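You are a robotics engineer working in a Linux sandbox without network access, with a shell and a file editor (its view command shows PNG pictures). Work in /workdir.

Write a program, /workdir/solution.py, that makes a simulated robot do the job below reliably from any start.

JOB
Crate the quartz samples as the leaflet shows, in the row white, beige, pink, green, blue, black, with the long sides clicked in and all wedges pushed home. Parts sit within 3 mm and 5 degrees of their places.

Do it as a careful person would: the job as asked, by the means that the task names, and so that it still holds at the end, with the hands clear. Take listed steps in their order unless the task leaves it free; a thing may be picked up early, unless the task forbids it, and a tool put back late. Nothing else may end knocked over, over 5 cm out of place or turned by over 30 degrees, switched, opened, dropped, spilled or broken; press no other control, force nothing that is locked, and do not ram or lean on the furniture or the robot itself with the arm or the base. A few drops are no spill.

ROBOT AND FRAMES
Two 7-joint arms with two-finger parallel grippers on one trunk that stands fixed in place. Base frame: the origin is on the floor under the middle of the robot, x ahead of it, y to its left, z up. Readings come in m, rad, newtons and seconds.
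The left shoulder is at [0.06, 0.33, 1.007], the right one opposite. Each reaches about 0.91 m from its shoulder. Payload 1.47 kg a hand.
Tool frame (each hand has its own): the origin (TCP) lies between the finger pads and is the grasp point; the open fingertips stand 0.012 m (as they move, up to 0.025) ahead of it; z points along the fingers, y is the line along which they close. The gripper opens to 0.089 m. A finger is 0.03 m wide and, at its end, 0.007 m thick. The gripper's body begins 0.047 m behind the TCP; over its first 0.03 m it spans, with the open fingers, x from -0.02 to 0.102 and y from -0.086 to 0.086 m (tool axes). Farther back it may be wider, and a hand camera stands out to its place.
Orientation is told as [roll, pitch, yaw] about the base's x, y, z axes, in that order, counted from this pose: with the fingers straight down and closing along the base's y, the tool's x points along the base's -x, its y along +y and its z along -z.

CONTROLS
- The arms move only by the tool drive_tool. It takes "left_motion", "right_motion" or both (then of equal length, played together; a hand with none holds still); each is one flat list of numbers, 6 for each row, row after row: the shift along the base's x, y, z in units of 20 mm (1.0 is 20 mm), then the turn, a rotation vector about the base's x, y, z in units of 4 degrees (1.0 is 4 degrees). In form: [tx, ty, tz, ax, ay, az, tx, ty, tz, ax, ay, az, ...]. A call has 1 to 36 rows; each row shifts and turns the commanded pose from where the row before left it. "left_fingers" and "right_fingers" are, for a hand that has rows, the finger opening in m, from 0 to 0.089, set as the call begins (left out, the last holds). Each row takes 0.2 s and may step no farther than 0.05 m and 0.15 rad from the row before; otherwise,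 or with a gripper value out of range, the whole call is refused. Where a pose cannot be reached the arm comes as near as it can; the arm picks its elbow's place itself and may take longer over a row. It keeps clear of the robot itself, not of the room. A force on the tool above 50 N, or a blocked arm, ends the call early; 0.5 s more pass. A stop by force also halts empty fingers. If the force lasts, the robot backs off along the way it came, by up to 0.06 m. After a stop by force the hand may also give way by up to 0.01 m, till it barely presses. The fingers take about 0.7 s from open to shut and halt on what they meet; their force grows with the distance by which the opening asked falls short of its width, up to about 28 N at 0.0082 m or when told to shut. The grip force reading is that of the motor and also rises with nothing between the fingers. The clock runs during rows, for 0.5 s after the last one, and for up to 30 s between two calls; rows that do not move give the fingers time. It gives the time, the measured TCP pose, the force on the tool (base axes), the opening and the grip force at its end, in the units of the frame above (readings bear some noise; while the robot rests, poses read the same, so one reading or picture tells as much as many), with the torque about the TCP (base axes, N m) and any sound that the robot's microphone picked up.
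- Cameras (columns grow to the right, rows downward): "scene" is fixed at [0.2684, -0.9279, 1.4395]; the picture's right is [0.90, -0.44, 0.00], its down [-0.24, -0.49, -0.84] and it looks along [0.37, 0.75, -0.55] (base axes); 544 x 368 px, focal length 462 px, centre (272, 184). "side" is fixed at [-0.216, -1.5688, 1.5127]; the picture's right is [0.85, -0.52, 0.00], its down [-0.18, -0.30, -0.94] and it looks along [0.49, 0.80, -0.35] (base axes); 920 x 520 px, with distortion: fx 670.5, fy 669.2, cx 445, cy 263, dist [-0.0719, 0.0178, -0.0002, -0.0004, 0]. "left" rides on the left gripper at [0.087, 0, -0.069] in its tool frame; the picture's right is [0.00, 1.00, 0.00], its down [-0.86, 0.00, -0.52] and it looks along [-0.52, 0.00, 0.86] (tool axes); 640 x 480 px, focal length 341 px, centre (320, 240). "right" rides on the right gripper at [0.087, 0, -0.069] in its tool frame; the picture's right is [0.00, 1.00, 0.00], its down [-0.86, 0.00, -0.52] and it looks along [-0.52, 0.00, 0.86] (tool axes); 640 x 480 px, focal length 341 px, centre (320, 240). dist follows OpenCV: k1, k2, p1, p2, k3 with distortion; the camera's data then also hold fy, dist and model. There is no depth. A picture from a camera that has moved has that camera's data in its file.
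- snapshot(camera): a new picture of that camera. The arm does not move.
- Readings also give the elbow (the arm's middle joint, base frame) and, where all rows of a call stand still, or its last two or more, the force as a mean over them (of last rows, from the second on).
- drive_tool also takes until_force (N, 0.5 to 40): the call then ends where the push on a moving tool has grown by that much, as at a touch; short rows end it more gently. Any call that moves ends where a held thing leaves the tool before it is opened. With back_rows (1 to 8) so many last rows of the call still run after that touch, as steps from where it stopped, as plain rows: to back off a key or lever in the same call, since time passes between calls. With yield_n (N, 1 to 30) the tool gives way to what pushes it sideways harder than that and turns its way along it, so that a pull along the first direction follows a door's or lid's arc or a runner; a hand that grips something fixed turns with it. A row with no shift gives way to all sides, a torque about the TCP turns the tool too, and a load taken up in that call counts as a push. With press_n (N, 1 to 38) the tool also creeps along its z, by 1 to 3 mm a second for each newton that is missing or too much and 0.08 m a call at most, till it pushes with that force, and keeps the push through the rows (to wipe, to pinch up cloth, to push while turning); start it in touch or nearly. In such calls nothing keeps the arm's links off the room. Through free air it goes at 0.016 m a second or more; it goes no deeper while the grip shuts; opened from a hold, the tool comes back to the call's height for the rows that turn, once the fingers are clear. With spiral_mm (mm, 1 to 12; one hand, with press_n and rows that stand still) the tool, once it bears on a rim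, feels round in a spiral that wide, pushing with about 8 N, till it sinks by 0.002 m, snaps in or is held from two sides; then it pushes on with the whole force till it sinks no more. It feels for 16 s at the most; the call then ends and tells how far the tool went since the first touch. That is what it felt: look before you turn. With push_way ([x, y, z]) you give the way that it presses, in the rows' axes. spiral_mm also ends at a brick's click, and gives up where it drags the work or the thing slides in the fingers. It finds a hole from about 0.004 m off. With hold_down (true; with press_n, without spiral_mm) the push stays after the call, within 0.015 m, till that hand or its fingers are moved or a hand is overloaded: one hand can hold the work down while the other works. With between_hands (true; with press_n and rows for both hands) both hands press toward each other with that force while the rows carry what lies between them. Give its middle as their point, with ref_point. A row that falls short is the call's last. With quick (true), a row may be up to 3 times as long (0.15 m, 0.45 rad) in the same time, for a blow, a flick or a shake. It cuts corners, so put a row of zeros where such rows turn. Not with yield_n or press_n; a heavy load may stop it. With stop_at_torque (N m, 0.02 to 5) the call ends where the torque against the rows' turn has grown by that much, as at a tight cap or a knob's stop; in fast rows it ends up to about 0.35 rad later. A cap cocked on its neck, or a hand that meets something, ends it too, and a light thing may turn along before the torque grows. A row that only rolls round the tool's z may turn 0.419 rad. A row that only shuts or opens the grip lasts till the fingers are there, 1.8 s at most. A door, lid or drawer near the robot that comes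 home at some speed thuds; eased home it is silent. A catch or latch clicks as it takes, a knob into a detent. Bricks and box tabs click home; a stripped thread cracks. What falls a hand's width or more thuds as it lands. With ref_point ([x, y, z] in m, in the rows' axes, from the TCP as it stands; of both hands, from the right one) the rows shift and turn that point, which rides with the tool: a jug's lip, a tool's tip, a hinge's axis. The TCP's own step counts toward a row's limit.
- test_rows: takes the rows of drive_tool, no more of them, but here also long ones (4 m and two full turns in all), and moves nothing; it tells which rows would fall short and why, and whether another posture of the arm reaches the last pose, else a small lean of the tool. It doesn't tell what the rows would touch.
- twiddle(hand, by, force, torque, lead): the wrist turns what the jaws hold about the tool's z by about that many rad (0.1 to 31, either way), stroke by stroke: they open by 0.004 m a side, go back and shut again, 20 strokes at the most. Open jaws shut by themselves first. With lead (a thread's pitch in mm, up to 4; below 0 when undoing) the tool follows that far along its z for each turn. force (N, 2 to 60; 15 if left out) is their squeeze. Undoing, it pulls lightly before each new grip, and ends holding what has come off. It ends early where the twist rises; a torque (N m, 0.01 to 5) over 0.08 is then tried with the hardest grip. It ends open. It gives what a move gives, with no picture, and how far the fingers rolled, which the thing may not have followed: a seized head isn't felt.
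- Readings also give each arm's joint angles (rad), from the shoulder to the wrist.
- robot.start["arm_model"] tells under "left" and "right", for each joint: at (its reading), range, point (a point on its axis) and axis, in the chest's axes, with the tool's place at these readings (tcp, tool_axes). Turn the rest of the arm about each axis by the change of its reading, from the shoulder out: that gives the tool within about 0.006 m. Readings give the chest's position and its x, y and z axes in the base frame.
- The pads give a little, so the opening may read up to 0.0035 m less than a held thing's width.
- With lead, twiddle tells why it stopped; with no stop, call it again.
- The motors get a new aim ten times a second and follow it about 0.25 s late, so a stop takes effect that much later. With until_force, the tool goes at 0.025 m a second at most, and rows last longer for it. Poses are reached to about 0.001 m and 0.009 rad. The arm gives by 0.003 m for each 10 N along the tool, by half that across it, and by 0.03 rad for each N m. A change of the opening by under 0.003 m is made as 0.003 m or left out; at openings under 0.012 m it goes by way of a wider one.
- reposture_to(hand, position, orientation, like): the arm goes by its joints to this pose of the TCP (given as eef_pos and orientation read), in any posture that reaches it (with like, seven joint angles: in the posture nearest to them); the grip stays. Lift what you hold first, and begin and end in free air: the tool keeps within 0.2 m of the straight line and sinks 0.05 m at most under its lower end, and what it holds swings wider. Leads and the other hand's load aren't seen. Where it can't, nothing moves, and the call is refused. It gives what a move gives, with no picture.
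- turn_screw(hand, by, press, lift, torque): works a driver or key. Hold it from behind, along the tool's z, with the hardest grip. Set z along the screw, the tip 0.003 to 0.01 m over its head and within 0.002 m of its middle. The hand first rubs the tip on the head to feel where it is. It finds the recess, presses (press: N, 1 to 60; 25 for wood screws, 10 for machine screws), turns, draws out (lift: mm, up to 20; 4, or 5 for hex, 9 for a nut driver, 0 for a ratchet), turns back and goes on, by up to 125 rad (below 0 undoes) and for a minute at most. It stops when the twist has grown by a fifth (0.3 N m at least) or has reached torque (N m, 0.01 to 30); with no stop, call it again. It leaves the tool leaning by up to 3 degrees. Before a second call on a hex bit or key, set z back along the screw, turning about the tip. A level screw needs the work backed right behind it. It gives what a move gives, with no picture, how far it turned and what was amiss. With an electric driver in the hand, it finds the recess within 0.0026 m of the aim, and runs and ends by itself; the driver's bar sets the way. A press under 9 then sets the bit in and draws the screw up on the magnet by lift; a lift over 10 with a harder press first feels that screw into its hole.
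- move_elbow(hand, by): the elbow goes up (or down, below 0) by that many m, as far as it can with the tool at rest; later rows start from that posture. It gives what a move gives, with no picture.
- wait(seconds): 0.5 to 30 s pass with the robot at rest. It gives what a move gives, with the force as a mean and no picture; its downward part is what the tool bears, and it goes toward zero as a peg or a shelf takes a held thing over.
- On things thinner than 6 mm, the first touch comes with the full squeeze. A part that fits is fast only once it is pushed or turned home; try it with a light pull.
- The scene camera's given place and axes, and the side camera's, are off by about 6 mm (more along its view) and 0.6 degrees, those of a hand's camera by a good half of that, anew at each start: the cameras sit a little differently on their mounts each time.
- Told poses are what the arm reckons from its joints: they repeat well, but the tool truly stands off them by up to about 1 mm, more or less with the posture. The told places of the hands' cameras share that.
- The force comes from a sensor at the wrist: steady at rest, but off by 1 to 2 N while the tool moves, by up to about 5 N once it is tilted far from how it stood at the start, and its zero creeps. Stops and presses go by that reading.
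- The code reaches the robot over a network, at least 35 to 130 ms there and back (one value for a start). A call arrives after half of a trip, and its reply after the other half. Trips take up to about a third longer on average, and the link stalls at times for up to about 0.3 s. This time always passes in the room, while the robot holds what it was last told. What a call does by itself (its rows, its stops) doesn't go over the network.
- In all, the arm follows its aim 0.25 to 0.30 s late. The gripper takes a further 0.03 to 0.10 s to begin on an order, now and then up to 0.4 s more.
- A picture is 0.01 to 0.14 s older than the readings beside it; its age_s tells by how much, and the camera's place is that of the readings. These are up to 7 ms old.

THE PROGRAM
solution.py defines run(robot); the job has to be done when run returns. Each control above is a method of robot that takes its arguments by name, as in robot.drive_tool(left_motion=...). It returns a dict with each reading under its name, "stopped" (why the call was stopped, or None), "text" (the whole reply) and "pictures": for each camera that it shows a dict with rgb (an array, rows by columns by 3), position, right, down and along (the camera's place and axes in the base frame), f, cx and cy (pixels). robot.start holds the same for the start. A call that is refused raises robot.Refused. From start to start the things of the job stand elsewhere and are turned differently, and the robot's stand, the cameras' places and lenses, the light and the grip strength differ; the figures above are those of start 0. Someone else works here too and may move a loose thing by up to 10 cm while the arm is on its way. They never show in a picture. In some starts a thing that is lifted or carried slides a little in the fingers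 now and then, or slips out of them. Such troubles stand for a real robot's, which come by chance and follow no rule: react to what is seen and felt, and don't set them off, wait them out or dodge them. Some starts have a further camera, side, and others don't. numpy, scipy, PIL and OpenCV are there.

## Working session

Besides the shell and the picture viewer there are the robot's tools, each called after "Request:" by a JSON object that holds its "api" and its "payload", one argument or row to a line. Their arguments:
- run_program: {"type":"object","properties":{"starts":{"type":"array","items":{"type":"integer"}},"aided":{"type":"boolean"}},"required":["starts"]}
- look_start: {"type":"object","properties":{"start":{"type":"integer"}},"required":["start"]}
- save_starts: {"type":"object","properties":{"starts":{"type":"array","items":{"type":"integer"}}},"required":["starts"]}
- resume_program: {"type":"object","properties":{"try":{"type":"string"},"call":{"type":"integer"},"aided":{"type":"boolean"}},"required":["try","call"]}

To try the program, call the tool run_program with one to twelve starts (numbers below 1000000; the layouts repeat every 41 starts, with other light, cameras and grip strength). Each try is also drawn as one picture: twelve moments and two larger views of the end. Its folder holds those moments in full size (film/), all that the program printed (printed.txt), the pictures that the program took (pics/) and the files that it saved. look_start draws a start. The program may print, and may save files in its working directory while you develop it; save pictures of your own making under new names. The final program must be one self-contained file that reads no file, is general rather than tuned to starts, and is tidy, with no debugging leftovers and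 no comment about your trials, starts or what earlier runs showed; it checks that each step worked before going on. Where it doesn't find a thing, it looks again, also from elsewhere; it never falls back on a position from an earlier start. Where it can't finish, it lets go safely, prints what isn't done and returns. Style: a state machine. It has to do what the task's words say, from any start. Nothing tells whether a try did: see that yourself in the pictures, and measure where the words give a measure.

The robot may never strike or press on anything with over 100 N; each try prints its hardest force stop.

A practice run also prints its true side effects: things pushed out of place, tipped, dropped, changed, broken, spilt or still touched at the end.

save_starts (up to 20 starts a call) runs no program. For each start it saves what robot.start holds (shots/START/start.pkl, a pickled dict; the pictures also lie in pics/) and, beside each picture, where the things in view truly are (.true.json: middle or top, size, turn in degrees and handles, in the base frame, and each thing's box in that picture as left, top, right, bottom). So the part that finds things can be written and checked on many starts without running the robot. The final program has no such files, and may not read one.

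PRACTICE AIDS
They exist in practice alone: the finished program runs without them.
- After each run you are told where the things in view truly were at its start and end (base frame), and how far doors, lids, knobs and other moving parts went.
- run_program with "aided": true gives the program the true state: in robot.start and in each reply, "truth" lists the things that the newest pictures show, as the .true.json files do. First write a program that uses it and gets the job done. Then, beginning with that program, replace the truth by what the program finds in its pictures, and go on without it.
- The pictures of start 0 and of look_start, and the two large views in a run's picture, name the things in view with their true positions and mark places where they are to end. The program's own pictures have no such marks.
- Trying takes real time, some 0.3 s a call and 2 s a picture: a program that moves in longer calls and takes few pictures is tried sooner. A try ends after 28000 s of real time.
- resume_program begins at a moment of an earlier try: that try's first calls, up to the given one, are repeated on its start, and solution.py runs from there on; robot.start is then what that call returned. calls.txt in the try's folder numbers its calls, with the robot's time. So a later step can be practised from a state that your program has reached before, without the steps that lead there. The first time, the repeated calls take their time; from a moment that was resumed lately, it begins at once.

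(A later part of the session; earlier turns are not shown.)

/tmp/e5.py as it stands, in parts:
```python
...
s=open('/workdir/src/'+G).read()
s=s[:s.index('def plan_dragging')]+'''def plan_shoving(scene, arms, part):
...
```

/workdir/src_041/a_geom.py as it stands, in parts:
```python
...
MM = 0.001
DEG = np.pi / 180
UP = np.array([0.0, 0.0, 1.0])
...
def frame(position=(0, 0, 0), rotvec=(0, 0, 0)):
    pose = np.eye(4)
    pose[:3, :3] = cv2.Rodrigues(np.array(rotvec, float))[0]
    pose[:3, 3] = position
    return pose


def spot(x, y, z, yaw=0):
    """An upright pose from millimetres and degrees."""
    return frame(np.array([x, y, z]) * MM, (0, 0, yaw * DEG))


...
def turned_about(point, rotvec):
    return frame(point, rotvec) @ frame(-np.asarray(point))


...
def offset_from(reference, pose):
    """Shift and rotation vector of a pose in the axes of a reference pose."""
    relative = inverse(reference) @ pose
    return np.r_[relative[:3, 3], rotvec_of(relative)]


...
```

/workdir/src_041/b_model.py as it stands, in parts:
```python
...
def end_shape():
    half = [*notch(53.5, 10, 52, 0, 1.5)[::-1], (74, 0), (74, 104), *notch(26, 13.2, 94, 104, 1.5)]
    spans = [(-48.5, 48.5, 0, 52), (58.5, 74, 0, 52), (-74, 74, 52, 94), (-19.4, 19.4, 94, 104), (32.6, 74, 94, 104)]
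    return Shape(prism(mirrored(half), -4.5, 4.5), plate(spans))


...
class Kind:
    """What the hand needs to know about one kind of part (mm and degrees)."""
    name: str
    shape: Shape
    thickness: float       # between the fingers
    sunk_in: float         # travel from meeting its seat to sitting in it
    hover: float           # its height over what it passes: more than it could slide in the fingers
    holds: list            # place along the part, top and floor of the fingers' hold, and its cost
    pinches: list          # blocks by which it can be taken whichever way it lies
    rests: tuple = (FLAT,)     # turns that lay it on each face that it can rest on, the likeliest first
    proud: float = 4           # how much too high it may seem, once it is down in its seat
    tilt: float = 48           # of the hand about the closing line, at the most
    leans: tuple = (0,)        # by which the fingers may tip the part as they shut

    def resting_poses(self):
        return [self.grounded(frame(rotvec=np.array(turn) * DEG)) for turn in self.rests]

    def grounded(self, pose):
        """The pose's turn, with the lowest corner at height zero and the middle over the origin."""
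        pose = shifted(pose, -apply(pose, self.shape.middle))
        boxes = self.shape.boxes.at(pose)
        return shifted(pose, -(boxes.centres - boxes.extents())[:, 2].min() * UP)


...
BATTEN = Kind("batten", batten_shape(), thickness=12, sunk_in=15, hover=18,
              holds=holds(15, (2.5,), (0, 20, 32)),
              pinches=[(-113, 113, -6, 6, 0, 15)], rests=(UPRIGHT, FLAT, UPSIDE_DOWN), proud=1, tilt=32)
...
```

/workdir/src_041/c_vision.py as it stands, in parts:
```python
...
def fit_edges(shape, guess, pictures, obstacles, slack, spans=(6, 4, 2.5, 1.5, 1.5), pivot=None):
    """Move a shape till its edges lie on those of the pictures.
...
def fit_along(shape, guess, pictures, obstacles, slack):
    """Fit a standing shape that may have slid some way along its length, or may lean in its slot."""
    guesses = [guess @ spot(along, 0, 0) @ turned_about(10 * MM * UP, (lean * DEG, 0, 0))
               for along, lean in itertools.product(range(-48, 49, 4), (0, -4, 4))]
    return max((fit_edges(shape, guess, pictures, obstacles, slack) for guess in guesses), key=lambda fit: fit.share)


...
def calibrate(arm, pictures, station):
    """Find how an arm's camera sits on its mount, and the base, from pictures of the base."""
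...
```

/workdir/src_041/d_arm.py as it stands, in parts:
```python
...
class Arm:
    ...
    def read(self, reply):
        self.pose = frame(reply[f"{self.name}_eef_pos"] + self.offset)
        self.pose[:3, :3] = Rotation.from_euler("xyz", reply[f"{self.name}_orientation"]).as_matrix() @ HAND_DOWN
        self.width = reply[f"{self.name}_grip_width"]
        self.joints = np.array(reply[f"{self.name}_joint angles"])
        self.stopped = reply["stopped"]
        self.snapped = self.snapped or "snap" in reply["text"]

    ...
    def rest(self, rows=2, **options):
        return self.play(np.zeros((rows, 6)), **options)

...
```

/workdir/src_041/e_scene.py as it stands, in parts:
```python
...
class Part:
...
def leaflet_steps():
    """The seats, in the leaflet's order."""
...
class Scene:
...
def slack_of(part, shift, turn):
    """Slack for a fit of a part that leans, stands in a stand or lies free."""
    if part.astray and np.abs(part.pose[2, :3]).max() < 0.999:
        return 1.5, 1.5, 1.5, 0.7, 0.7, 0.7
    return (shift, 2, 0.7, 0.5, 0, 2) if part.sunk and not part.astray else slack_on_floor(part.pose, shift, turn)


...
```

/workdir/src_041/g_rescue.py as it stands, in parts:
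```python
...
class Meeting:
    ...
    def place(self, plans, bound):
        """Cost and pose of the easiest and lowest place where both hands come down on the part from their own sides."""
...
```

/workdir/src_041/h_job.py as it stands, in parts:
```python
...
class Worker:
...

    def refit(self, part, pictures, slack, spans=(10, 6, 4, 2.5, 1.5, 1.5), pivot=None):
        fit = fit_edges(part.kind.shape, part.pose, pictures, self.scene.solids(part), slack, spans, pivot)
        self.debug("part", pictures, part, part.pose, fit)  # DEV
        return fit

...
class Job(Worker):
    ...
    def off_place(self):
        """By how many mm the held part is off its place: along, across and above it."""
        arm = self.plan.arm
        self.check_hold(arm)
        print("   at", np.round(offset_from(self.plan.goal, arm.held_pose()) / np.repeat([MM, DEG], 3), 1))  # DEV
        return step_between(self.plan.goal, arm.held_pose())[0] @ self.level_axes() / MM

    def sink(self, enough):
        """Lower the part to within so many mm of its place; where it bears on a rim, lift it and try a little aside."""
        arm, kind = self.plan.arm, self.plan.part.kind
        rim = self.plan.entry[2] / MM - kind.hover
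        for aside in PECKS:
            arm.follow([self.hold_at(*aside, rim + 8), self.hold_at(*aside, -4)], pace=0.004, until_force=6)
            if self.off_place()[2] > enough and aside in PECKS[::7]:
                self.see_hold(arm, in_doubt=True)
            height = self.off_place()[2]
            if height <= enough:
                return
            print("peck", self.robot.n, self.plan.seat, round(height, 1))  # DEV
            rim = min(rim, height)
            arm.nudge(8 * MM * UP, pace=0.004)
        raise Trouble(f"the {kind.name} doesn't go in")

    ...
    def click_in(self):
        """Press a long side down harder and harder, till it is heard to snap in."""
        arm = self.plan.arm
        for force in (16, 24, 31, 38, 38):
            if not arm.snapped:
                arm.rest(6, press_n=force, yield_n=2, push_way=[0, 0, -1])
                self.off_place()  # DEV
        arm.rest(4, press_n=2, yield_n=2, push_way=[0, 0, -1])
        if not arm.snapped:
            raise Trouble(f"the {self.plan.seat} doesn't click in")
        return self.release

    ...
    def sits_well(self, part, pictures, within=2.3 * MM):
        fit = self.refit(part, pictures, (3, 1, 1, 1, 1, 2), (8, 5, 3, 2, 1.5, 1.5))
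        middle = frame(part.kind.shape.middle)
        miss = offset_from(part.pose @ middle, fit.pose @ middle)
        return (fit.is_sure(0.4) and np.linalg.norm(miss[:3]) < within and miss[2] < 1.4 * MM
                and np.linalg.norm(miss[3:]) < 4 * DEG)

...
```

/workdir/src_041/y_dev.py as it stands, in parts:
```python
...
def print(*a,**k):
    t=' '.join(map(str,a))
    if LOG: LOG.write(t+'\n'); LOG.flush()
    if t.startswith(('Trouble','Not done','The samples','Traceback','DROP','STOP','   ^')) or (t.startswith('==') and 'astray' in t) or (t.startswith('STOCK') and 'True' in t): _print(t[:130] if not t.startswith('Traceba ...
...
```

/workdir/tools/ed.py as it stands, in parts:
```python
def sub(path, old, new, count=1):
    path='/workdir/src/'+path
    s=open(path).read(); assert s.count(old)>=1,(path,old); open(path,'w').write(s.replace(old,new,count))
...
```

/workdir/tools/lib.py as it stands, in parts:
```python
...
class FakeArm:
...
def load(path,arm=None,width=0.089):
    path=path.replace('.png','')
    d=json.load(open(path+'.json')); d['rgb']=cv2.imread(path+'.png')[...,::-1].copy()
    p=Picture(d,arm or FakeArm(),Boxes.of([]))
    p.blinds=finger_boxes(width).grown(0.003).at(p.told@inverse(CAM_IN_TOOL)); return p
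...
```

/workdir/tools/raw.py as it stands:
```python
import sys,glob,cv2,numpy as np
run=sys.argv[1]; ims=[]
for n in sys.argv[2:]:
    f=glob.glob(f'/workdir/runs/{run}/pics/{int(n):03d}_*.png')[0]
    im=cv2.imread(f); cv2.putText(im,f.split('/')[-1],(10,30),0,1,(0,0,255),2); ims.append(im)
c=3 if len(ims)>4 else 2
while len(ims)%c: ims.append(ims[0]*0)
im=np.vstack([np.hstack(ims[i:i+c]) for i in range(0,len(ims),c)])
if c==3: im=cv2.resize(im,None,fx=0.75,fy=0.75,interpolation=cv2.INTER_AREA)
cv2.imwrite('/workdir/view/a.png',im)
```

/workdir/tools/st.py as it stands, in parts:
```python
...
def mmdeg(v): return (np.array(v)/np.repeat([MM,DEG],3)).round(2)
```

```bash
cd /workdir; sed -n '/-- lower/,$p' runs/044_start446/log.txt | cut -c1-170 | head -120
```

```text
-- lower 205
   #206 t=492 l35 force=6 [ 570.9 -134.2  941.2] F=[0.0, 0.7, 0.7] w=8.9 row 24 : FORCE g=27.8 T=[-0.06, 0.07, 0.03] J=[ 26  41  30  72 -34  64  61]
   at [-0.2 -0.8 48.7 -0.3  0.   0.2]
   #207 t=495 l10 n=6 n=2 way=[ 0  0 -1] [ 571.5 -134.6  940.4] F=[-0.1, 1.2, 5.3] w=8.9  g=28.2 T=[-0.11, 0.15, -0.02] J=[ 26  41  30  71 -34  65  61]
   at [-0.1 -0.9 47.8 -0.1  0.2  0.2]
   #208 t=497 l10 n=9 n=2 way=[ 0  0 -1] [ 571.3 -134.5  938.7] F=[-0.5, 1.5, 7.7] w=8.9  g=28.5 T=[-0.07, 0.14, -0.03] J=[ 26  41  30  71 -34  64  61]
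   at [-0.  -0.8 46.2 -0.1  0.1  0.2]
   #209 t=500 l10 n=12 n=2 way=[ 0  0 -1] [ 571.2 -134.6  933.1] F=[-1.3, 2.6, 11.1] w=8.9  g=28.0 T=[-0.03, 0.15, -0.05] J=[ 26  41  30  72 -35  64  61]
   at [ 0.1 -0.8 40.6 -0.1  0.   0.3]
   #210 t=502 l10 n=16 n=2 way=[ 0  0 -1] [ 570.4 -134.2  914.2] F=[0.0, 0.2, 5.2] w=8.9  g=27.5 T=[-0.13, 0.08, 0.0] J=[ 26  41  29  75 -35  60  63]
   at [-0.1 -0.8 21.7 -0.3 -0.3  0.2]
   #211 t=505 l10 n=20 n=2 way=[ 0  0 -1] [ 570.5 -134.9  891.9] F=[-2.0, 3.2, 17.5] w=9.2  g=28.2 T=[-0.01, 0.19, -0.14] J=[ 26  43  28  76 -36  58  64]
   at [ 0.3 -1.7 -0.6 -0.4 -0.5  0.2]
   at [ 0.3 -1.7 -0.6 -0.4 -0.5  0.2]
   #212 t=506 l4 n=2 n=2 way=[ 0  0 -1] [ 570.6 -134.   891.8] F=[3.0, -2.0, 1.9] w=8.9  g=27.9 T=[-0.16, -0.02, -0.04] J=[ 26  42  28  77 -36  58  64]
   fit crate [-0.  -0.2  0.   0.  -0.   0.1] share 0.60 n 221 doubt [0.1 0.1 0.1 0.  0.  0.1] crate-station [ 0.1  0.1  0.4 -0.1]
   fit hand 1 0.64 72 slid 0.65 74 [ 0.2 -0.1 -0.2  0.  -0.3 -0. ] 
   #214 t=508.2 move_elbow pos=[ 549.1 -556.2 1070. ] right J=[ 10  13 -41  88  10  80  -8] None
   #215 t=513 r23  [ 619.7 -265.4  963.9] F=[-0.5, -0.4, 0.8] w=88.8  g=0.0 T=[-0.06, -0.05, -0.07] J=[ 13  40 -35  73  55 105 101]
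   #217 t=514.6 move_elbow pos=[ 619.6 -265.5  964.1] right J=[  7  38 -25  74  50 102 103] None
   #218 t=520 r23  [ 549.3 -558.5 1070.1] F=[-0.1, -0.2, 0.7] w=88.8  g=0.1 T=[0.01, -0.01, 0.0] J=[ -1  12 -28  88   7  80  -7]
   fit crate across [ 0.7 -0.9  1.  -0.   0.   0.1] share 0.59 n 404 doubt [0.1 0.3 0.2 0.  0.  0.1] crate-station [ 0.7 -0.8  1.4  0. ]
   fit hand 2 0.47 258 slid 0.56 240 [ 1.  -0.2 -0.6  0.  -0.7  0. ] ACROSS
      kept 218 right end
   fit part [ 0.1  0.2  0.3  0.  -0.  -0. ] share 0.47 n 258 doubt [0.1 0.1 0.1 0.1 0.1 0.1]
   at [ 0.2 -0.4 -0.5 -0.4 -0.4  0.1]
-- release 218
   #219 t=522 l3 fingers=0.015 [ 570.5 -134.   891.8] F=[0.4, 0.8, 0.6] w=15.1  g=0.0 T=[-0.09, 0.12, -0.01] J=[ 26  42  28  76 -36  58  64]
   #220 t=524 l6  [ 552.3 -132.6  947.4] F=[0.4, 0.9, 0.5] w=15.1  g=0.0 T=[-0.1, 0.1, -0.03] J=[ 26  37  30  76 -33  64  62]
-- check 220
   fit crate [ 0.1  0.1 -0.   0.  -0.  -0. ] share 0.58 n 508 doubt [0.1 0.1 0.2 0.  0.  0. ] crate-station [ 0.2  0.2  0.4 -0.1]
   fit part [-0.1 -0.4 -0.5 -0.2 -0.1  0.2] share 0.72 n 123 doubt [0.5 0.5 0.5 0.6 0.6 0.1]
-- choose 221
== #221 left end: left tilt0 lean0 tw0 x0 z114 open33 cost0.6
   #222 t=529 l22  [462.  280.3 919.3] F=[0.6, 1.0, 0.5] w=15.1  g=0.1 T=[-0.13, 0.1, 0.02] J=[ -9  -9  16 135   3  54   4]
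   #223 t=531 l2 fingers=0.033 [462.  280.3 919.3] F=[0.6, 1.0, 0.5] w=33.2  g=0.1 T=[-0.14, 0.1, 0.01] J=[ -9  -9  16 135   3  54   4]
   fit part [-1.4 -0.2  0.   0.   0.  -0.1] share 0.72 n 128 doubt [0.2 0.4 0.3 0.4 0.  0.1]
-- grip 224
   #225 t=532 l3  [461.6 280.9 899.9] F=[0.6, 1.1, 0.7] w=33.2  g=0.0 T=[-0.15, 0.11, 0.01] J=[ -9  -8  16 137   3  51   5]
   #226 t=534 l8 force=4 [460.9 279.6 859.6] F=[0.3, 1.1, 0.8] w=33.2  g=0.1 T=[-0.16, 0.07, 0.01] J=[ -9  -3  16 140   1  43   6]
   #227 t=536 l3 fingers=0.0 [461.  280.1 860.6] F=[-0.3, 0.5, 2.3] w=9.2  g=28.2 T=[-0.15, 0.0, -0.02] J=[ -9  -3  16 140   1  43   6]
   #228 t=538 l11 force=20 [460.5 280.  908.1] F=[0.4, 0.9, -0.4] w=8.9  g=28.1 T=[-0.12, 0.07, 0.0] J=[ -9  -9  16 136   3  52   5]
-- carry 228
   #229 t=542 l16  [ 575.9   74.9 1020.8] F=[0.5, 1.0, 0.2] w=8.9  g=28.0 T=[-0.14, 0.1, 0.01] J=[  4  22  28  83 -10  78  32]
   fit crate [-0.5  0.1 -0.6  0.  -0.  -0. ] share 0.65 n 714 doubt [0.1 0.1 0.1 0.  0.  0. ] crate-station [-0.3  0.3 -0.2 -0.2]
   fit hand 1 0.58 74 slid 0.6 73 [ 0.2 -0.1  0.5  0.  -0.5  0. ] 
   fit part [ 0.1  0.1 -0.   0.   0.   0. ] share 0.58 n 74 doubt [0.2 0.1 0.2 0.1 0.1 0.1]
-- lower 230
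   #231 t=548 l35 force=6 [574.6  74.5 940.4] F=[0.8, 0.8, 0.6] w=8.9 row 23 : FORCE g=28.0 T=[-0.07, 0.18, 0.01] J=[  4  23  27  93 -11  66  33]
   at [-0.3 -0.1 50.   0.1  0.1 -0.1]
   #232 t=550 l10 n=6 n=2 way=[ 0  0 -1] [574.6  74.4 938.4] F=[-1.2, 1.5, 5.2] w=8.9  g=27.4 T=[-0.06, 0.19, 0.04] J=[  4  24  27  93 -12  66  34]
   at [-0.6 -0.2 48.   0.1  0.2  0. ]
   #233 t=553 l10 n=9 n=2 way=[ 0  0 -1] [574.6  74.5 933.9] F=[-1.1, 0.9, 5.8] w=8.9  g=27.6 T=[-0.16, 0.22, 0.03] J=[  4  24  27  94 -12  65  34]
   at [-0.3 -0.3 43.5  0.   0.1  0. ]
   #234 t=556 l10 n=12 n=2 way=[ 0  0 -1] [574.3  74.7 918.2] F=[-0.8, 0.1, 4.4] w=8.9  g=27.6 T=[-0.17, 0.05, 0.04] J=[  4  24  26  96 -12  63  34]
   at [-0.4 -0.3 27.8 -0.1  0.   0. ]
   #235 t=558 l10 n=16 n=2 way=[ 0  0 -1] [574.   74.8 890.9] F=[1.5, -0.1, 4.2] w=8.9  g=27.9 T=[-0.2, 0.03, 0.08] J=[  5  26  26  98 -13  59  35]
   at [-0.6 -0.   0.5  0.  -0.1  0.1]
   at [-0.6 -0.   0.5  0.  -0.1  0.1]
   at [-0.6 -0.   0.5  0.  -0.1  0.1]
   #236 t=560 l4 n=2 n=2 way=[ 0  0 -1] [574.   74.7 890.9] F=[0.9, 0.3, -0.8] w=8.9  g=28.5 T=[-0.22, -0.03, 0.07] J=[  5  26  26  98 -13  59  35]
   fit crate [-0.6 -0.   0.3  0.  -0.   0.1] share 0.59 n 255 doubt [0.1 0.1 0.1 0.  0.  0.1] crate-station [-0.9  0.3  0.1 -0. ]
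   fit hand 1 0.6 77 slid 0.66 75 [ 0.4  0.1 -0.7 -0.   0.1  0. ] 
   #238 t=565 r20  [527.4 -50.6 970.5] F=[-0.1, -0.1, 0.4] w=88.8  g=0.1 T=[-0.04, 0.03, -0.05] J=[ 24   0   0 128  58  34  86]
   #240 t=570 r20  [ 549.2 -557.8 1070. ] F=[-0.4, -0.1, 0.1] w=88.8  g=0.1 T=[0.01, -0.07, 0.0] J=[ -4  11 -24  88   6  80  -6]
   fit crate across [ 1.1  0.   0.4 -0.   0.  -0.3] share 0.60 n 413 doubt [0.1 0.1 0.1 0.  0.  0. ] crate-station [ 0.2  0.3  0.5 -0.3]
   fit hand 2 0.55 204 slid 0.56 205 [ 0.2  0.1 -0.   0.  -0.3 -0. ] ACROSS
      kept 240 left end
   fit part [-0.2 -0.1  0.1  0.   0.  -0. ] share 0.55 n 204 doubt [0.1 0.1 0.1 0.1 0.1 0.1]
   at [-0.1 -0.1  0.4  0.   0.  -0. ]
-- release 240
   #241 t=572 l3 fingers=0.015 [573.5  75.4 891.7] F=[0.9, 1.2, 0.6] w=15.1  g=0.0 T=[-0.17, 0.15, 0.02] J=[  5  26  26  98 -13  59  35]
   #242 t=574 l6  [574.3  75.  952. ] F=[0.7, 1.1, 0.8] w=15.1  g=0.1 T=[-0.14, 0.11, 0.01] J=[  5  23  26  92 -11  68  33]
-- check 242
   fit crate [ 0.4 -0.3  0.1 -0.  -0.  -0. ] share 0.64 n 604 doubt [0.1 0.1 0.1 0.  0.  0. ] crate-station [-0.5 -0.   0.1 -0.1]
   fit part [-0.2 -0.2  0.2 -0.1  0.2 -0. ] share 0.73 n 128 doubt [0.5 0.5 0.5 0.6 0.4 0.1]
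-- choose 243
== #243 far batten: left tilt8 lean0 tw0 x-2 z28 open36 cost0.6
   #244 t=578 l14  [648.1 222.9 828. ] F=[0.6, 0.9, 0.7] w=15.1  g=0.0 T=[-0.13, 0.08, 0.03] J=[ -4  41  19  82 -13  67  12]
   #245 t=579 l2 fingers=0.036 [648.1 222.9 828.1] F=[0.5, 0.9, 0.7] w=35.9  g=0.1 T=[-0.14, 0.07, 0.03] J=[ -4  41  19  82 -13  67  12]
   fit part [ 0.6  0.4 -0.2  0.  -0.  -0.1] share 0.88 n 43 doubt [1.8 0.1 0.6 0.5 0.5 0.1]
   #247 t=582 l9  [568.6 236.8 868. ] F=[0.5, 0.9, 1.0] w=36.5  g=0.1 T=[-0.08, 0.18, -0.04] J=[-17   7  26 138 -10  13   7]
   #248 t=583 l2 fingers=0.089 [568.7 236.8 868. ] F=[0.6, 0.9, 1.0] w=88.8  g=0.1 T=[-0.08, 0.19, -0.05] J=[-17   7  26 138 -10  13   7]
   #250 t=589 l28  [622.4 150.  928.5] F=[0.7, 1.1, 0.7] w=88.8  g=0.1 T=[-0.18, 0.14, 0.04] J=[  -2   35   39   82  -42   82 -111]
   #252 t=590.3 move_elbow pos=[623.1 150.2 929. ] left J=[   5   33   28   83  -36   79 -114] None
   #253 t=598 l34 fingers=0.036 [647.6 223.4 827.4] F=[0.5, 0.9, 0.6] w=35.9  g=0.1 T=[-0.13, 0.07, 0.02] J=[ 5 40  7 83 -5 66  7]
   fit part [ 0.1  0.5  0.2  0.2 -0.  -0. ] share 0.81 n 194 doubt [0.2 0.1 0.2 0.5 0.2 0.1]
-- grip 253
   #254 t=599 l3  [646.3 223.3 809.2] F=[0.8, 1.3, 0.7] w=35.9  g=0.1 T=[-0.2, 0.13, 0.03] J=[ 5 41  7 84 -5 64  7]
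   #255 t=602 l9 force=4 [640.3 223.3 768.3] F=[1.1, 0.7, 0.9] w=35.9  g=0.1 T=[-0.12, 0.15, 0.02] J=[ 5 43  7 87 -5 58  7]
   #256 t=603 l3 fingers=0.0 [640.  223.3 767.9] F=[0.8, 1.0, 0.7] w=11.9  g=28.3 T=[-0.16, 0.13, 0.03] J=[ 5 43  7 87 -5 58  7]
   #257 t=605 l5 force=20 [640.1 223.3 786.5] F=[0.5, 1.0, 0.3] w=11.9  g=27.5 T=[-0.16, 0.08, 0.01] J=[ 5 41  7 87 -5 60  7]
-- carry 257
   #258 t=612 l30  [599.8 -28.5 925.1] F=[0.9, 0.9, 0.6] w=11.9  g=28.1 T=[-0.11, 0.16, -0.01] J=[ 32  34  -1  78   8  63 117]
   fit crate [ 0.3 -0.   0.1  0.  -0.  -0.2] share 0.58 n 323 doubt [0.  0.1 0.1 0.  0.  0. ] crate-station [-0.3 -0.1  0.2 -0.3]
   fit hand 1 0.88 26 slid 0.91 26 [-0.1 -0.3  0.2  0.  -0.   0.1] 
   fit part [-0.  -0.2 -0.  -0.   0.  -0. ] share 0.88 n 26 doubt [0.4 0.1 0.2 0.1 0.1 0.1]
-- lower 259
   #260 t=614 l10 force=6 [600.8 -29.3 892.4] F=[-0.1, 1.8, 4.4] w=11.9  g=28.3 T=[-0.23, 0.19, -0.11] J=[ 32  36  -1  81   8  60 117]
   at [ 1.   0.1 -0.3  0.1 -0.2  0.2]
   at [ 1.   0.1 -0.3  0.1 -0.2  0.2]
   at [ 1.   0.1 -0.3  0.1 -0.2  0.2]
   at [ 1.   0.1 -0.3  0.1 -0.2  0.2]
   at [ 1.   0.1 -0.3  0.1 -0.2  0.2]
   at [ 1.   0.1 -0.3  0.1 -0.2  0.2]
   at [ 1.   0.1 -0.3  0.1 -0.2  0.2]
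   #261 t=616 l4 n=2 n=2 way=[ 0  0 -1] [600.7 -29.2 892.7] F=[1.1, 1.1, 3.0] w=11.9  g=28.3 T=[-0.43, 0.17, 0.01] J=[ 32  36  -1  80   8  60 117]
   fit crate [ 0.3 -0.4 -0.1 -0.   0.   0.2] share 0.57 n 182 doubt [0.  0.1 0.1 0.  0.  0.1] crate-station [ 0.  -0.5  0.1 -0.1]
   fit hand 1 0.74 26 slid 0.86 26 [-0.5  0.1  0.7  0.  -0.4  0.1] 
   #263 t=624 r32  [ 500.3 -154.6  984.3] F=[-0.3, -0.4, 0.8] w=88.8  g=0.0 T=[-0.07, 0.06, -0.06] J=[  74  -32  -53  150   55    6 -176]
   #265 t=624.5 move_elbow pos=[ 500.4 -154.7  984.4] right J=[  74  -32  -53  150   55    6 -175] None
   #266 t=632 r32  [ 548.9 -557.8 1069.9] F=[-0.2, -0.8, 0.6] w=88.8  g=0.1 T=[0.1, -0.03, 0.01] J=[  7  12 -37  88   9  80  -8]
   fit crate across [0.7 0.5 0.2 0.  0.  0.1] share 0.62 n 716 doubt [0.1 0.1 0.1 0.  0.  0.1] crate-station [0.7 0.  0.3 0. ]
   fit hand 2 0.66 123 slid 0.74 118 [-1.   0.1  0.2 -0.  -0.1  0.1] ACROSS
      kept 266 far batten
   fit part [ 0.1  0.1 -0.   0.   0.  -0.1] share 0.66 n 123 doubt [0.3 0.1 0.2 0.1 0.1 0.1]
   at [ 0.6 -0.2 -0.   0.   0.1  0. ]
-- release 266
   #267 t=633 l3 fingers=0.018 [600.4 -29.  891.1] F=[0.5, 0.9, 1.1] w=18.4  g=0.0 T=[-0.15, 0.14, 0.0] J=[ 32  36  -1  80   8  61 118]
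   #268 t=635 l6  [600.9 -21.  950.7] F=[0.4, 1.1, 0.6] w=18.4  g=0.0 T=[-0.16, 0.08, -0.01] J=[ 32  33  -1  75   8  68 118]
```

```bash
cd /workdir; ls runs/041_start419/pics | grep png | sort -n | sed -n '62,150p' | tr '\n' ' '
```

```text
255_left.png 259_left.png 265_left.png 267_left.png 269_right.png 276_left.png 279_left.png 282_left.png 285_left.png 292_left.png 295_right.png 302_left.png 305_left.png 307_left.png 309_left.png 313_left.png 316_left.png 324_left.png 329_left.png 332_left.png 334_left.png 337_right.png 345_right.png 347_right.png 349_left.png 368_right.png 371_left.png 379_right.png 383_right.png 385_right.png 387_right.png 393_right.png 398_left.png 402_right.png 405_left.png 423_right.png 427_left.png 444_right.png 448_left.png 452_right.png 455_left.png 461_right.png 464_right.png 466_right.png 468_right.png 470_right.png 472_right.png 474_right.png 476_right.png 482_left.png 484_left.png 487_right.png 494_right.png 497_left.png 502_right.png 505_right.png 507_right.png 509_right.png 511_right.png 514_right.png 517_right.png 525_right.png 529_right.png 532_right.png 534_right.png 536_right.png 542_right.png 546_right.png 550_right.png 556_right.png 560_right.png 563_left.png 568_right.png 571_left.png 580_right.png 585_left.png 591_left.png 594_right.png 602_left.png 605_left.png 613_left.png 615_right.png 623_left.png 626_left.png 633_left.png 640_left.png 643_right.png 646_right.png 648_right.png 
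```

```bash
cd /workdir; python3 tools/raw.py 041_start419 316 324 329 332 334 337 345 347 349 368 371 379
```

```text
(no output)
```

View /workdir/view/a.png

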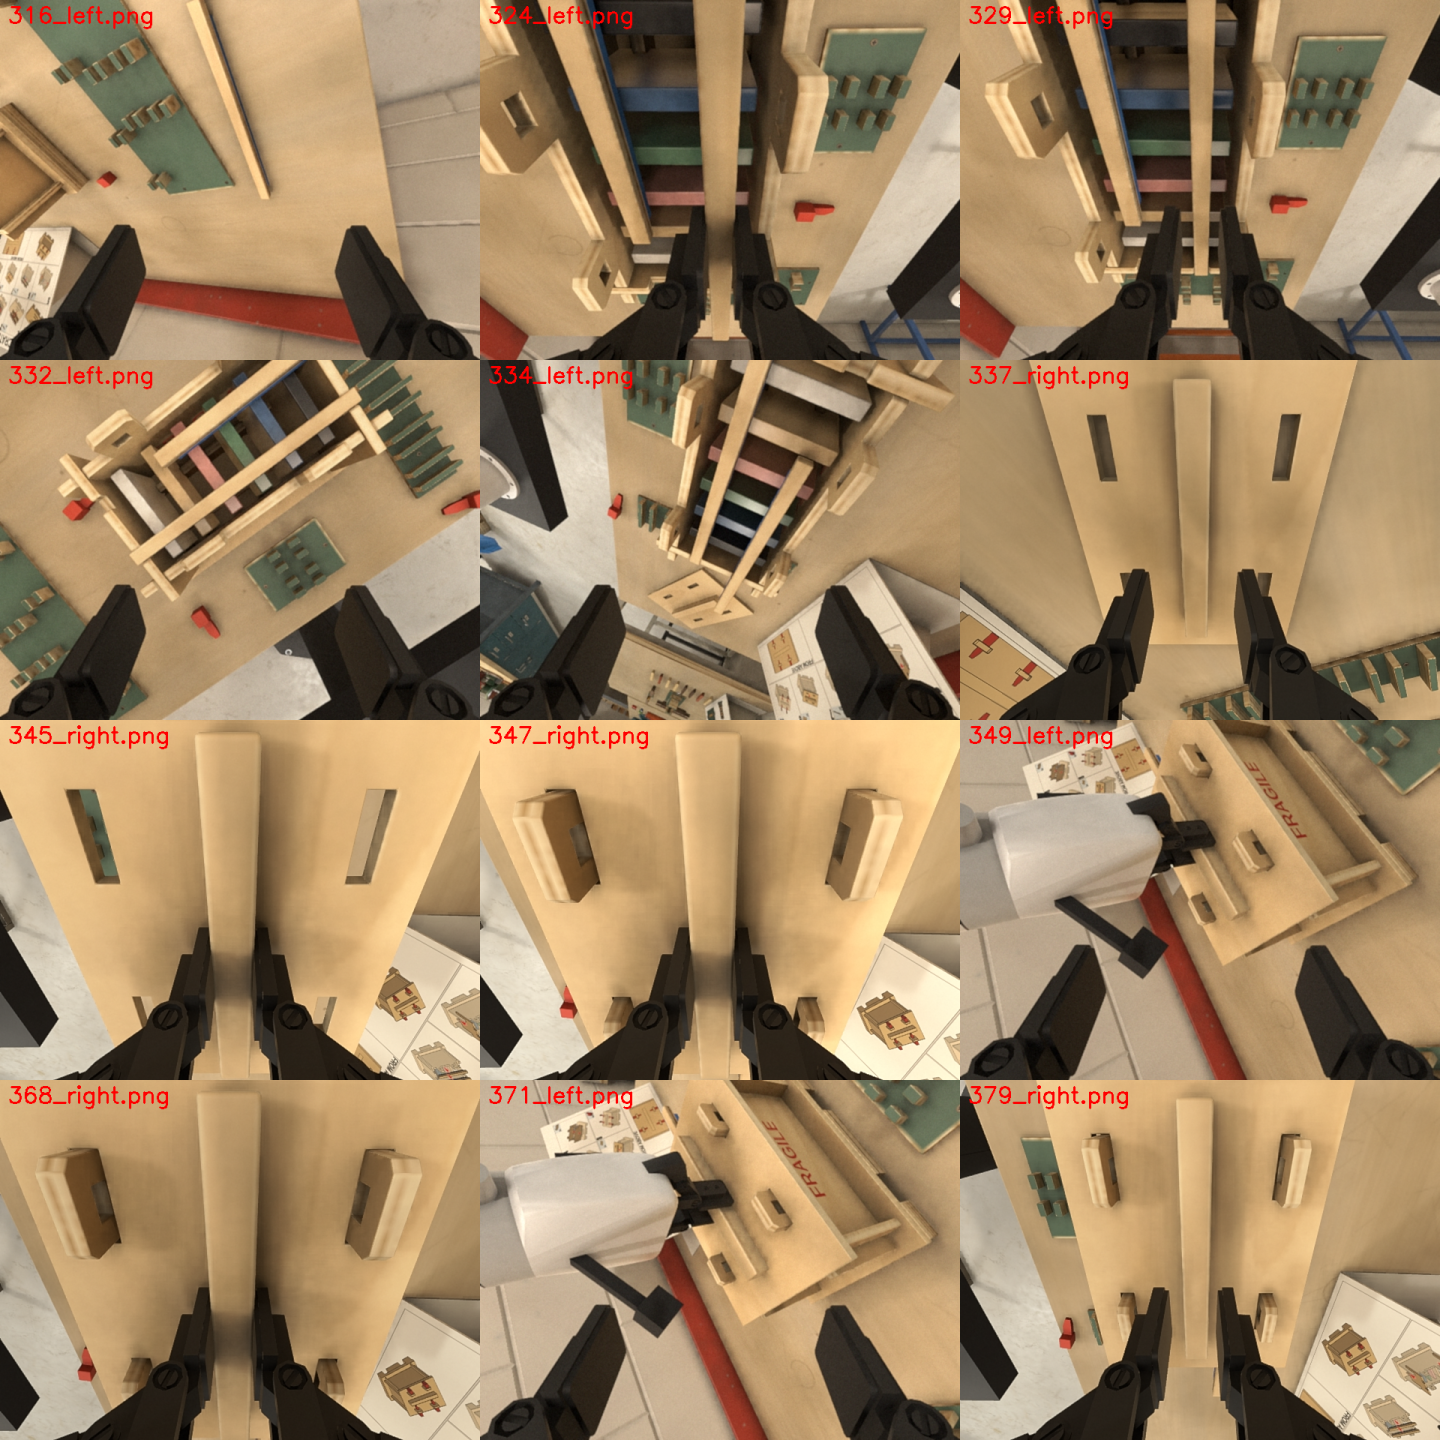

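```bash
cd /workdir; python3 tools/raw.py 041_start419 279 282 285 292 295 302 305 307 309
```

```text
(no output)
```

View /workdir/view/a.png

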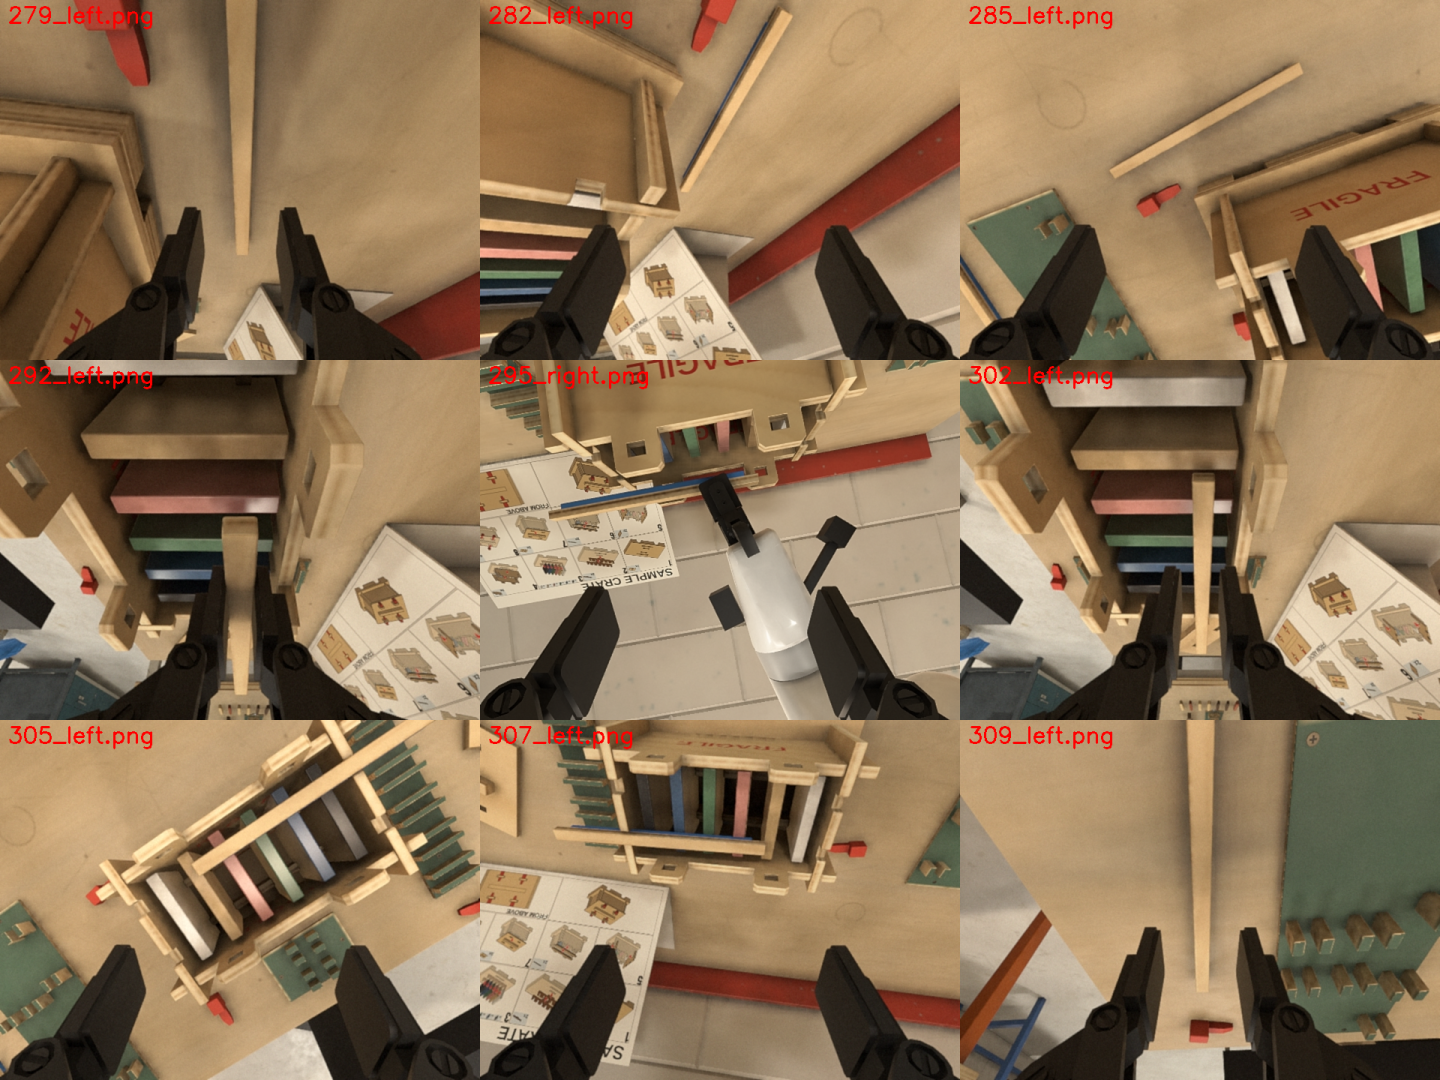

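```bash
cd /workdir; cat tools/ed.py; python3 - <<'EOF'
exec(open('/workdir/tools/ed.py').read())
sub(C,'''    """Fit a standing shape that may have slid some way along its length, or may lean in its slot."""
    guesses = [guess @ spot(along, 0, 0) @ turned_about(10 * MM * UP, (lean * DEG, 0, 0))
               for along, lean in itertools.product(range(-48, 49, 4), (0, -4, 4))]
    return max((fit_edges(shape, guess, pictures, obstacles, slack) for guess in guesses), key=lambda fit: fit.share)
''','''    """Fit a shape that may have slid some way along its length, or may lean in its slot."""
    reach, leans = (104, (0,)) if shape is BATTEN.shape else (48, (0, -4, 4))
    guesses = [guess @ spot(along, 0, 0) @ turned_about(10 * MM * UP, (lean * DEG, 0, 0))
               for along, lean in itertools.product(range(-reach, reach + 1, 4), leans)]
    return max((fit_edges(shape, guess, pictures, obstacles, slack) for guess in guesses), key=lambda fit: fit.share)
''')
sub(H,'''    def refit(self, part, pictures, slack, spans=(10, 6, 4, 2.5, 1.5, 1.5), pivot=None):
        fit = fit_edges(part.kind.shape, part.pose, pictures, self.scene.solids(part), slack, spans, pivot)
''','''    def refit(self, part, pictures, slack, spans=(10, 6, 4, 2.5, 1.5, 1.5)):
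        """Fit a part near where it should be; a batten's long edges match even if it has slid far along them."""
        shape, solids = part.kind.shape, self.scene.solids(part)
        fit = fit_edges(shape, part.pose, pictures, solids, slack, spans)
        if part.kind is BATTEN and len(pictures) > 1:
            slid = fit_along(shape, fit.pose, pictures, solids, slack)
            fit = slid if slid.share > fit.share + 0.03 else fit
''')
sub(H,'''            height = self.off_place()[2]
            if height <= enough:
                return
''','''            if self.plan.seat and 1.2 < self.off_place()[2] < kind.binds:
                self.press((10, 14, 18, 22, 26, 30), lambda: self.off_place()[2] < 0.5)
            height = self.off_place()[2]
            if height <= enough:
                return
''')
sub(H,'''    def sink(self, enough):''','''    def press(self, forces, is_done):
        """Press the held part down harder and harder, giving way to the sides, till that has done its work."""
        arm = self.plan.arm
        for force in forces:
            if not is_done():
                arm.rest(8, press_n=force, yield_n=2, push_way=[0, 0, -1])
                self.off_place()  # DEV
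        arm.rest(4, press_n=2, yield_n=2, push_way=[0, 0, -1])

    def sink(self, enough):''')
sub(H,'''        """Press a long side down harder and harder, till it is heard to snap in."""
        arm = self.plan.arm
        for force in (16, 24, 31, 38, 38):
            if not arm.snapped:
                arm.rest(6, press_n=force, yield_n=2, push_way=[0, 0, -1])
                self.off_place()  # DEV
        arm.rest(4, press_n=2, yield_n=2, push_way=[0, 0, -1])
''','''        """Press a long side down till it is heard to snap in."""
        arm = self.plan.arm
        self.press((16, 24, 31, 38, 38), lambda: arm.snapped)
''')
sub(B,'''    tilt: float = 48 ''','''    binds: float = 0           # height under which it has entered both sides, and may be a tight fit
    tilt: float = 48 ''')
EOF
grep -n "END = Kind" -A3 src/b_model.py; grep -n "LID = Kind" -A3 src/b_model.py; grep -n "pivot" src/h_job.py src/y_dev.py
grep -h -A2 "^-- lower" runs/03[5-9]*/log.txt runs/040*/log.txt | grep -c "at \["; python3 - <<'EOF'
import glob,re,collections,numpy as np
H=collections.defaultdict(list)
for f in glob.glob('/workdir/runs/0[34][0-9]_*/log.txt'):
    kind=None;L=open(f).read().split('\n')
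    for i,l in enumerate(L):
        if l.startswith('== #'): kind=l.split(':')[0].split()[-1]
        if l.startswith('-- lower'):
            for m in L[i+1:i+4]:
                if m.strip().startswith('at ['):
                    H[kind].append(float(m.split('[')[1].split(']')[0].split()[2])); break
for k,v in H.items(): print(k,len(v),np.sort(v)[[0,len(v)//2]],np.sort(v)[-10:])
EOF
```

```text
def sub(path, old, new, count=1):
    path='/workdir/src/'+path
    s=open(path).read(); assert s.count(old)>=1,(path,old); open(path,'w').write(s.replace(old,new,count))
def between(path, first, last, new):
    path='/workdir/src/'+path
    s=open(path).read(); a=s.index(first); b=s.index(last,a); open(path,'w').write(s[:a]+new+s[b:])
A,B,C,D,E_,F,H,Y='a_geom.py b_model.py c_vision.py d_arm.py e_scene.py f_plan.py h_job.py y_dev.py'.split()
198:END = Kind("end", end_shape(), thickness=9, sunk_in=104, hover=26,
199-           holds=holds(104, (80, 89.5), (0,)),
200-           pinches=plate([(-74, 74, 0, 104), (58.5, 74, 0, 52), (-19.4, 19.4, 94, 104), (32.6, 74, 94, 104)]))
201-BATTEN = Kind("batten", batten_shape(), thickness=12, sunk_in=15, hover=18,
204:LID = Kind("lid", lid_shape(), thickness=17, sunk_in=31, hover=20,
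205-           holds=holds(27, (11,), (0, 12)),
206-           pinches=[(-88, 88, -8.5, 8.5, 9, 27), (-122, 122, -82, 82, 0, 9)], rests=(UPRIGHT, UPSIDE_DOWN), proud=1.6)
207-WEDGE = Kind("wedge", wedge_shape(), thickness=18, sunk_in=30, hover=20,
210
comb 37 [-0.4 -0. ] [8.3 8.5 8.8 8.8 8.9 9.  9.1 9.8 9.8 9.9]
sample 114 [-1.1 -0. ] [1.1 1.1 1.2 1.4 1.5 1.8 2.  2.3 5.6 6.2]
side 38 [0.7 1.4] [ 2.3  2.6  2.6  8.4  8.5  8.7  9.1  9.9 10.1 10.2]
end 40 [-1.   0.4] [48.7 48.7 48.8 48.8 49.  49.3 49.3 49.5 50.  50. ]
batten 40 [-1.8 -0.9] [-0.5 -0.4 -0.3 -0.2 -0.2 -0.1  0.2  1.8  3.1  6.5]
lid 20 [-0.6 -0. ] [-0.  -0.   0.1  0.2  0.2  0.3  0.3  0.3  3.1  3.1]
w9 2 [-0.8 -0.1] [-0.8 -0.1]
w12 1 [-1.6 -1.6] [-1.6]
w17 1 [0.9 0.9] [0.9]
```

```bash
cd /workdir; python3 - <<'EOF'
exec(open('/workdir/tools/ed.py').read())
sub(B,'''END = Kind("end", end_shape(), thickness=9, sunk_in=104, hover=26,''','''END = Kind("end", end_shape(), thickness=9, sunk_in=104, hover=26, binds=49.8,''')
sub(B,'''# height under which it has entered both sides, and may be a tight fit''','''# height under which it has engaged both long sides, and may fit tightly''')
sub(H,'''        """Lower the part to within so many mm of its place; where it bears on a rim, lift it and try a little aside."""''','''        """Lower the part to within so many mm of its place.

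        Where it bears on a rim, lift it and try a little aside; where it has engaged but binds, press it on.
        """''')
EOF
sed -n '/^@dataclass(eq=False)$/,/def resting_poses/p' src/b_model.py | head -20
cat > tools/t26.py <<'EOF'
exec(open('/workdir/tools/st.py').read())
run='/workdir/runs/041_start419/pics/'
files=sorted([f for f in glob.glob(run+'*_left.png') if '/000_' not in f],key=lambda f:int(f.split('/')[-1].split('_')[0]))
arm=FakeArm()
ps=[load(f,arm) for f in files[:5]]
station=calibrate(arm,ps,frame((0.575,-0.03,0.776))); print(station[:3,3])
seats=leaflet_steps()
S=Scene(station,station,[Part(s.kind,station@s.place,seated=True) for s in seats[:12]],None,True)
class W(Job):
    def __init__(s): s.scene=S
w=W()
def P(n,width=0.089): return load(run+f'{n}_left.png',arm,width)
b=Part(BATTEN,frame((0.723,0.072,S.bench),(0,0,-82*DEG))); S.parts.append(b)
ps=[P(279,0.036),P(282),P(285)]
for use in (ps[:1],ps):
    f0=fit_edges(BATTEN.shape,b.pose,use,S.solids(b),slack_of(b,4,4),(10,6,4,2.5,1.5,1.5)); t=time.time()
    f=w.refit(b,use,slack_of(b,4,4)); print(mmdeg(offset_from(b.pose,f0.pose)),round(f0.share,2),mmdeg(f0.doubt),'->',mmdeg(offset_from(b.pose,f.pose)),round(f.share,2),mmdeg(f.doubt),time.time()-t)
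b.pose=station@seats[12].place; b.seated=True
for use in ([P(302,0.018)],[P(305),P(307)]):
    f0=fit_edges(BATTEN.shape,b.pose,use,S.solids(b),(3,1,1,1,1,2),(8,5,3,2,1.5,1.5))
    f=w.refit(b,use,(3,1,1,1,1,2),(8,5,3,2,1.5,1.5)); print(mmdeg(offset_from(b.pose,f0.pose)),round(f0.share,2),mmdeg(f0.doubt),'->',mmdeg(offset_from(b.pose,f.pose)),round(f.share,2),mmdeg(f.doubt),w.sits_well(b,use))
b.pose=f.pose
n=Part(BATTEN,station@seats[13].place,seated=True); S.parts.append(n)
for use in ([P(329,0.018)],[P(332),P(334)]):
    f0=fit_edges(BATTEN.shape,n.pose,use,S.solids(n),(3,1,1,1,1,2),(8,5,3,2,1.5,1.5))
    f=w.refit(n,use,(3,1,1,1,1,2),(8,5,3,2,1.5,1.5)); print(mmdeg(offset_from(n.pose,f0.pose)),round(f0.share,2),mmdeg(f0.doubt),'->',mmdeg(offset_from(n.pose,f.pose)),round(f.share,2),mmdeg(f.doubt),w.sits_well(n,use))
EOF
python3 tools/t26.py
```

```text
@dataclass(eq=False)
class Kind:
    """What the hand needs to know about one kind of part (mm and degrees)."""
    name: str
    shape: Shape
    thickness: float       # between the fingers
    sunk_in: float         # travel from meeting its seat to sitting in it
    hover: float           # its height over what it passes: more than it could slide in the fingers
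    holds: list            # place along the part, top and floor of the fingers' hold, and its cost
    pinches: list          # blocks by which it can be taken whichever way it lies
    rests: tuple = (FLAT,)     # turns that lay it on each face that it can rest on, the likeliest first
    proud: float = 4           # how much too high it may seem, once it is down in its seat
    binds: float = 0           # height under which it has engaged both long sides, and may fit tightly
    tilt: float = 48           # of the hand about the closing line, at the most
    leans: tuple = (0,)        # by which the fingers may tip the part as they shut

    def resting_poses(self):
[ 0.5769 -0.0297  0.7767]
[ 0.16  1.52 -0.17  0.    0.01 -0.44] 0.87 [2.13 0.13 0.62 0.5  0.44 0.1 ] -> [ 0.16  1.52 -0.17  0.    0.01 -0.44] 0.87 [2.13 0.13 0.62 0.5  0.44 0.1 ] 0.004538774490356445
[ 0.36  1.41 -0.99 -0.18  0.08 -0.48] 0.72 [0.17 0.09 0.22 0.45 0.17 0.07] -> [ 0.36  1.41 -0.99 -0.18  0.08 -0.48] 0.72 [0.17 0.09 0.22 0.45 0.17 0.07] 0.47027039527893066
[-0.02 -0.43  0.12  0.05  0.16 -0.71] 0.58 [3.   0.18 0.92 0.99 0.95 0.17] -> [-0.02 -0.43  0.12  0.05  0.16 -0.71] 0.58 [3.   0.18 0.92 0.99 0.95 0.17] False
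[-1.18 -0.58  0.17 -0.24  1.1  -0.32] 0.47 [0.77 0.18 0.48 0.81 0.47 0.15] -> [-68.17  -0.29   2.09  -0.71   2.03  -0.48] 0.71 [0.25 0.12 0.36 0.75 0.34 0.12] False
[-0.58 -0.78 -0.25  0.1   0.04 -0.16] 0.88 [2.26 0.16 0.84 0.98 0.67 0.1 ] -> [-0.58 -0.78 -0.25  0.1   0.04 -0.16] 0.88 [2.26 0.16 0.84 0.98 0.67 0.1 ] False
[-0.36 -0.57 -0.88 -0.55 -0.21 -0.2 ] 0.74 [0.46 0.12 0.33 0.84 0.44 0.08] -> [-0.36 -0.57 -0.88 -0.55 -0.21 -0.2 ] 0.74 [0.46 0.12 0.33 0.84 0.44 0.08] True
```

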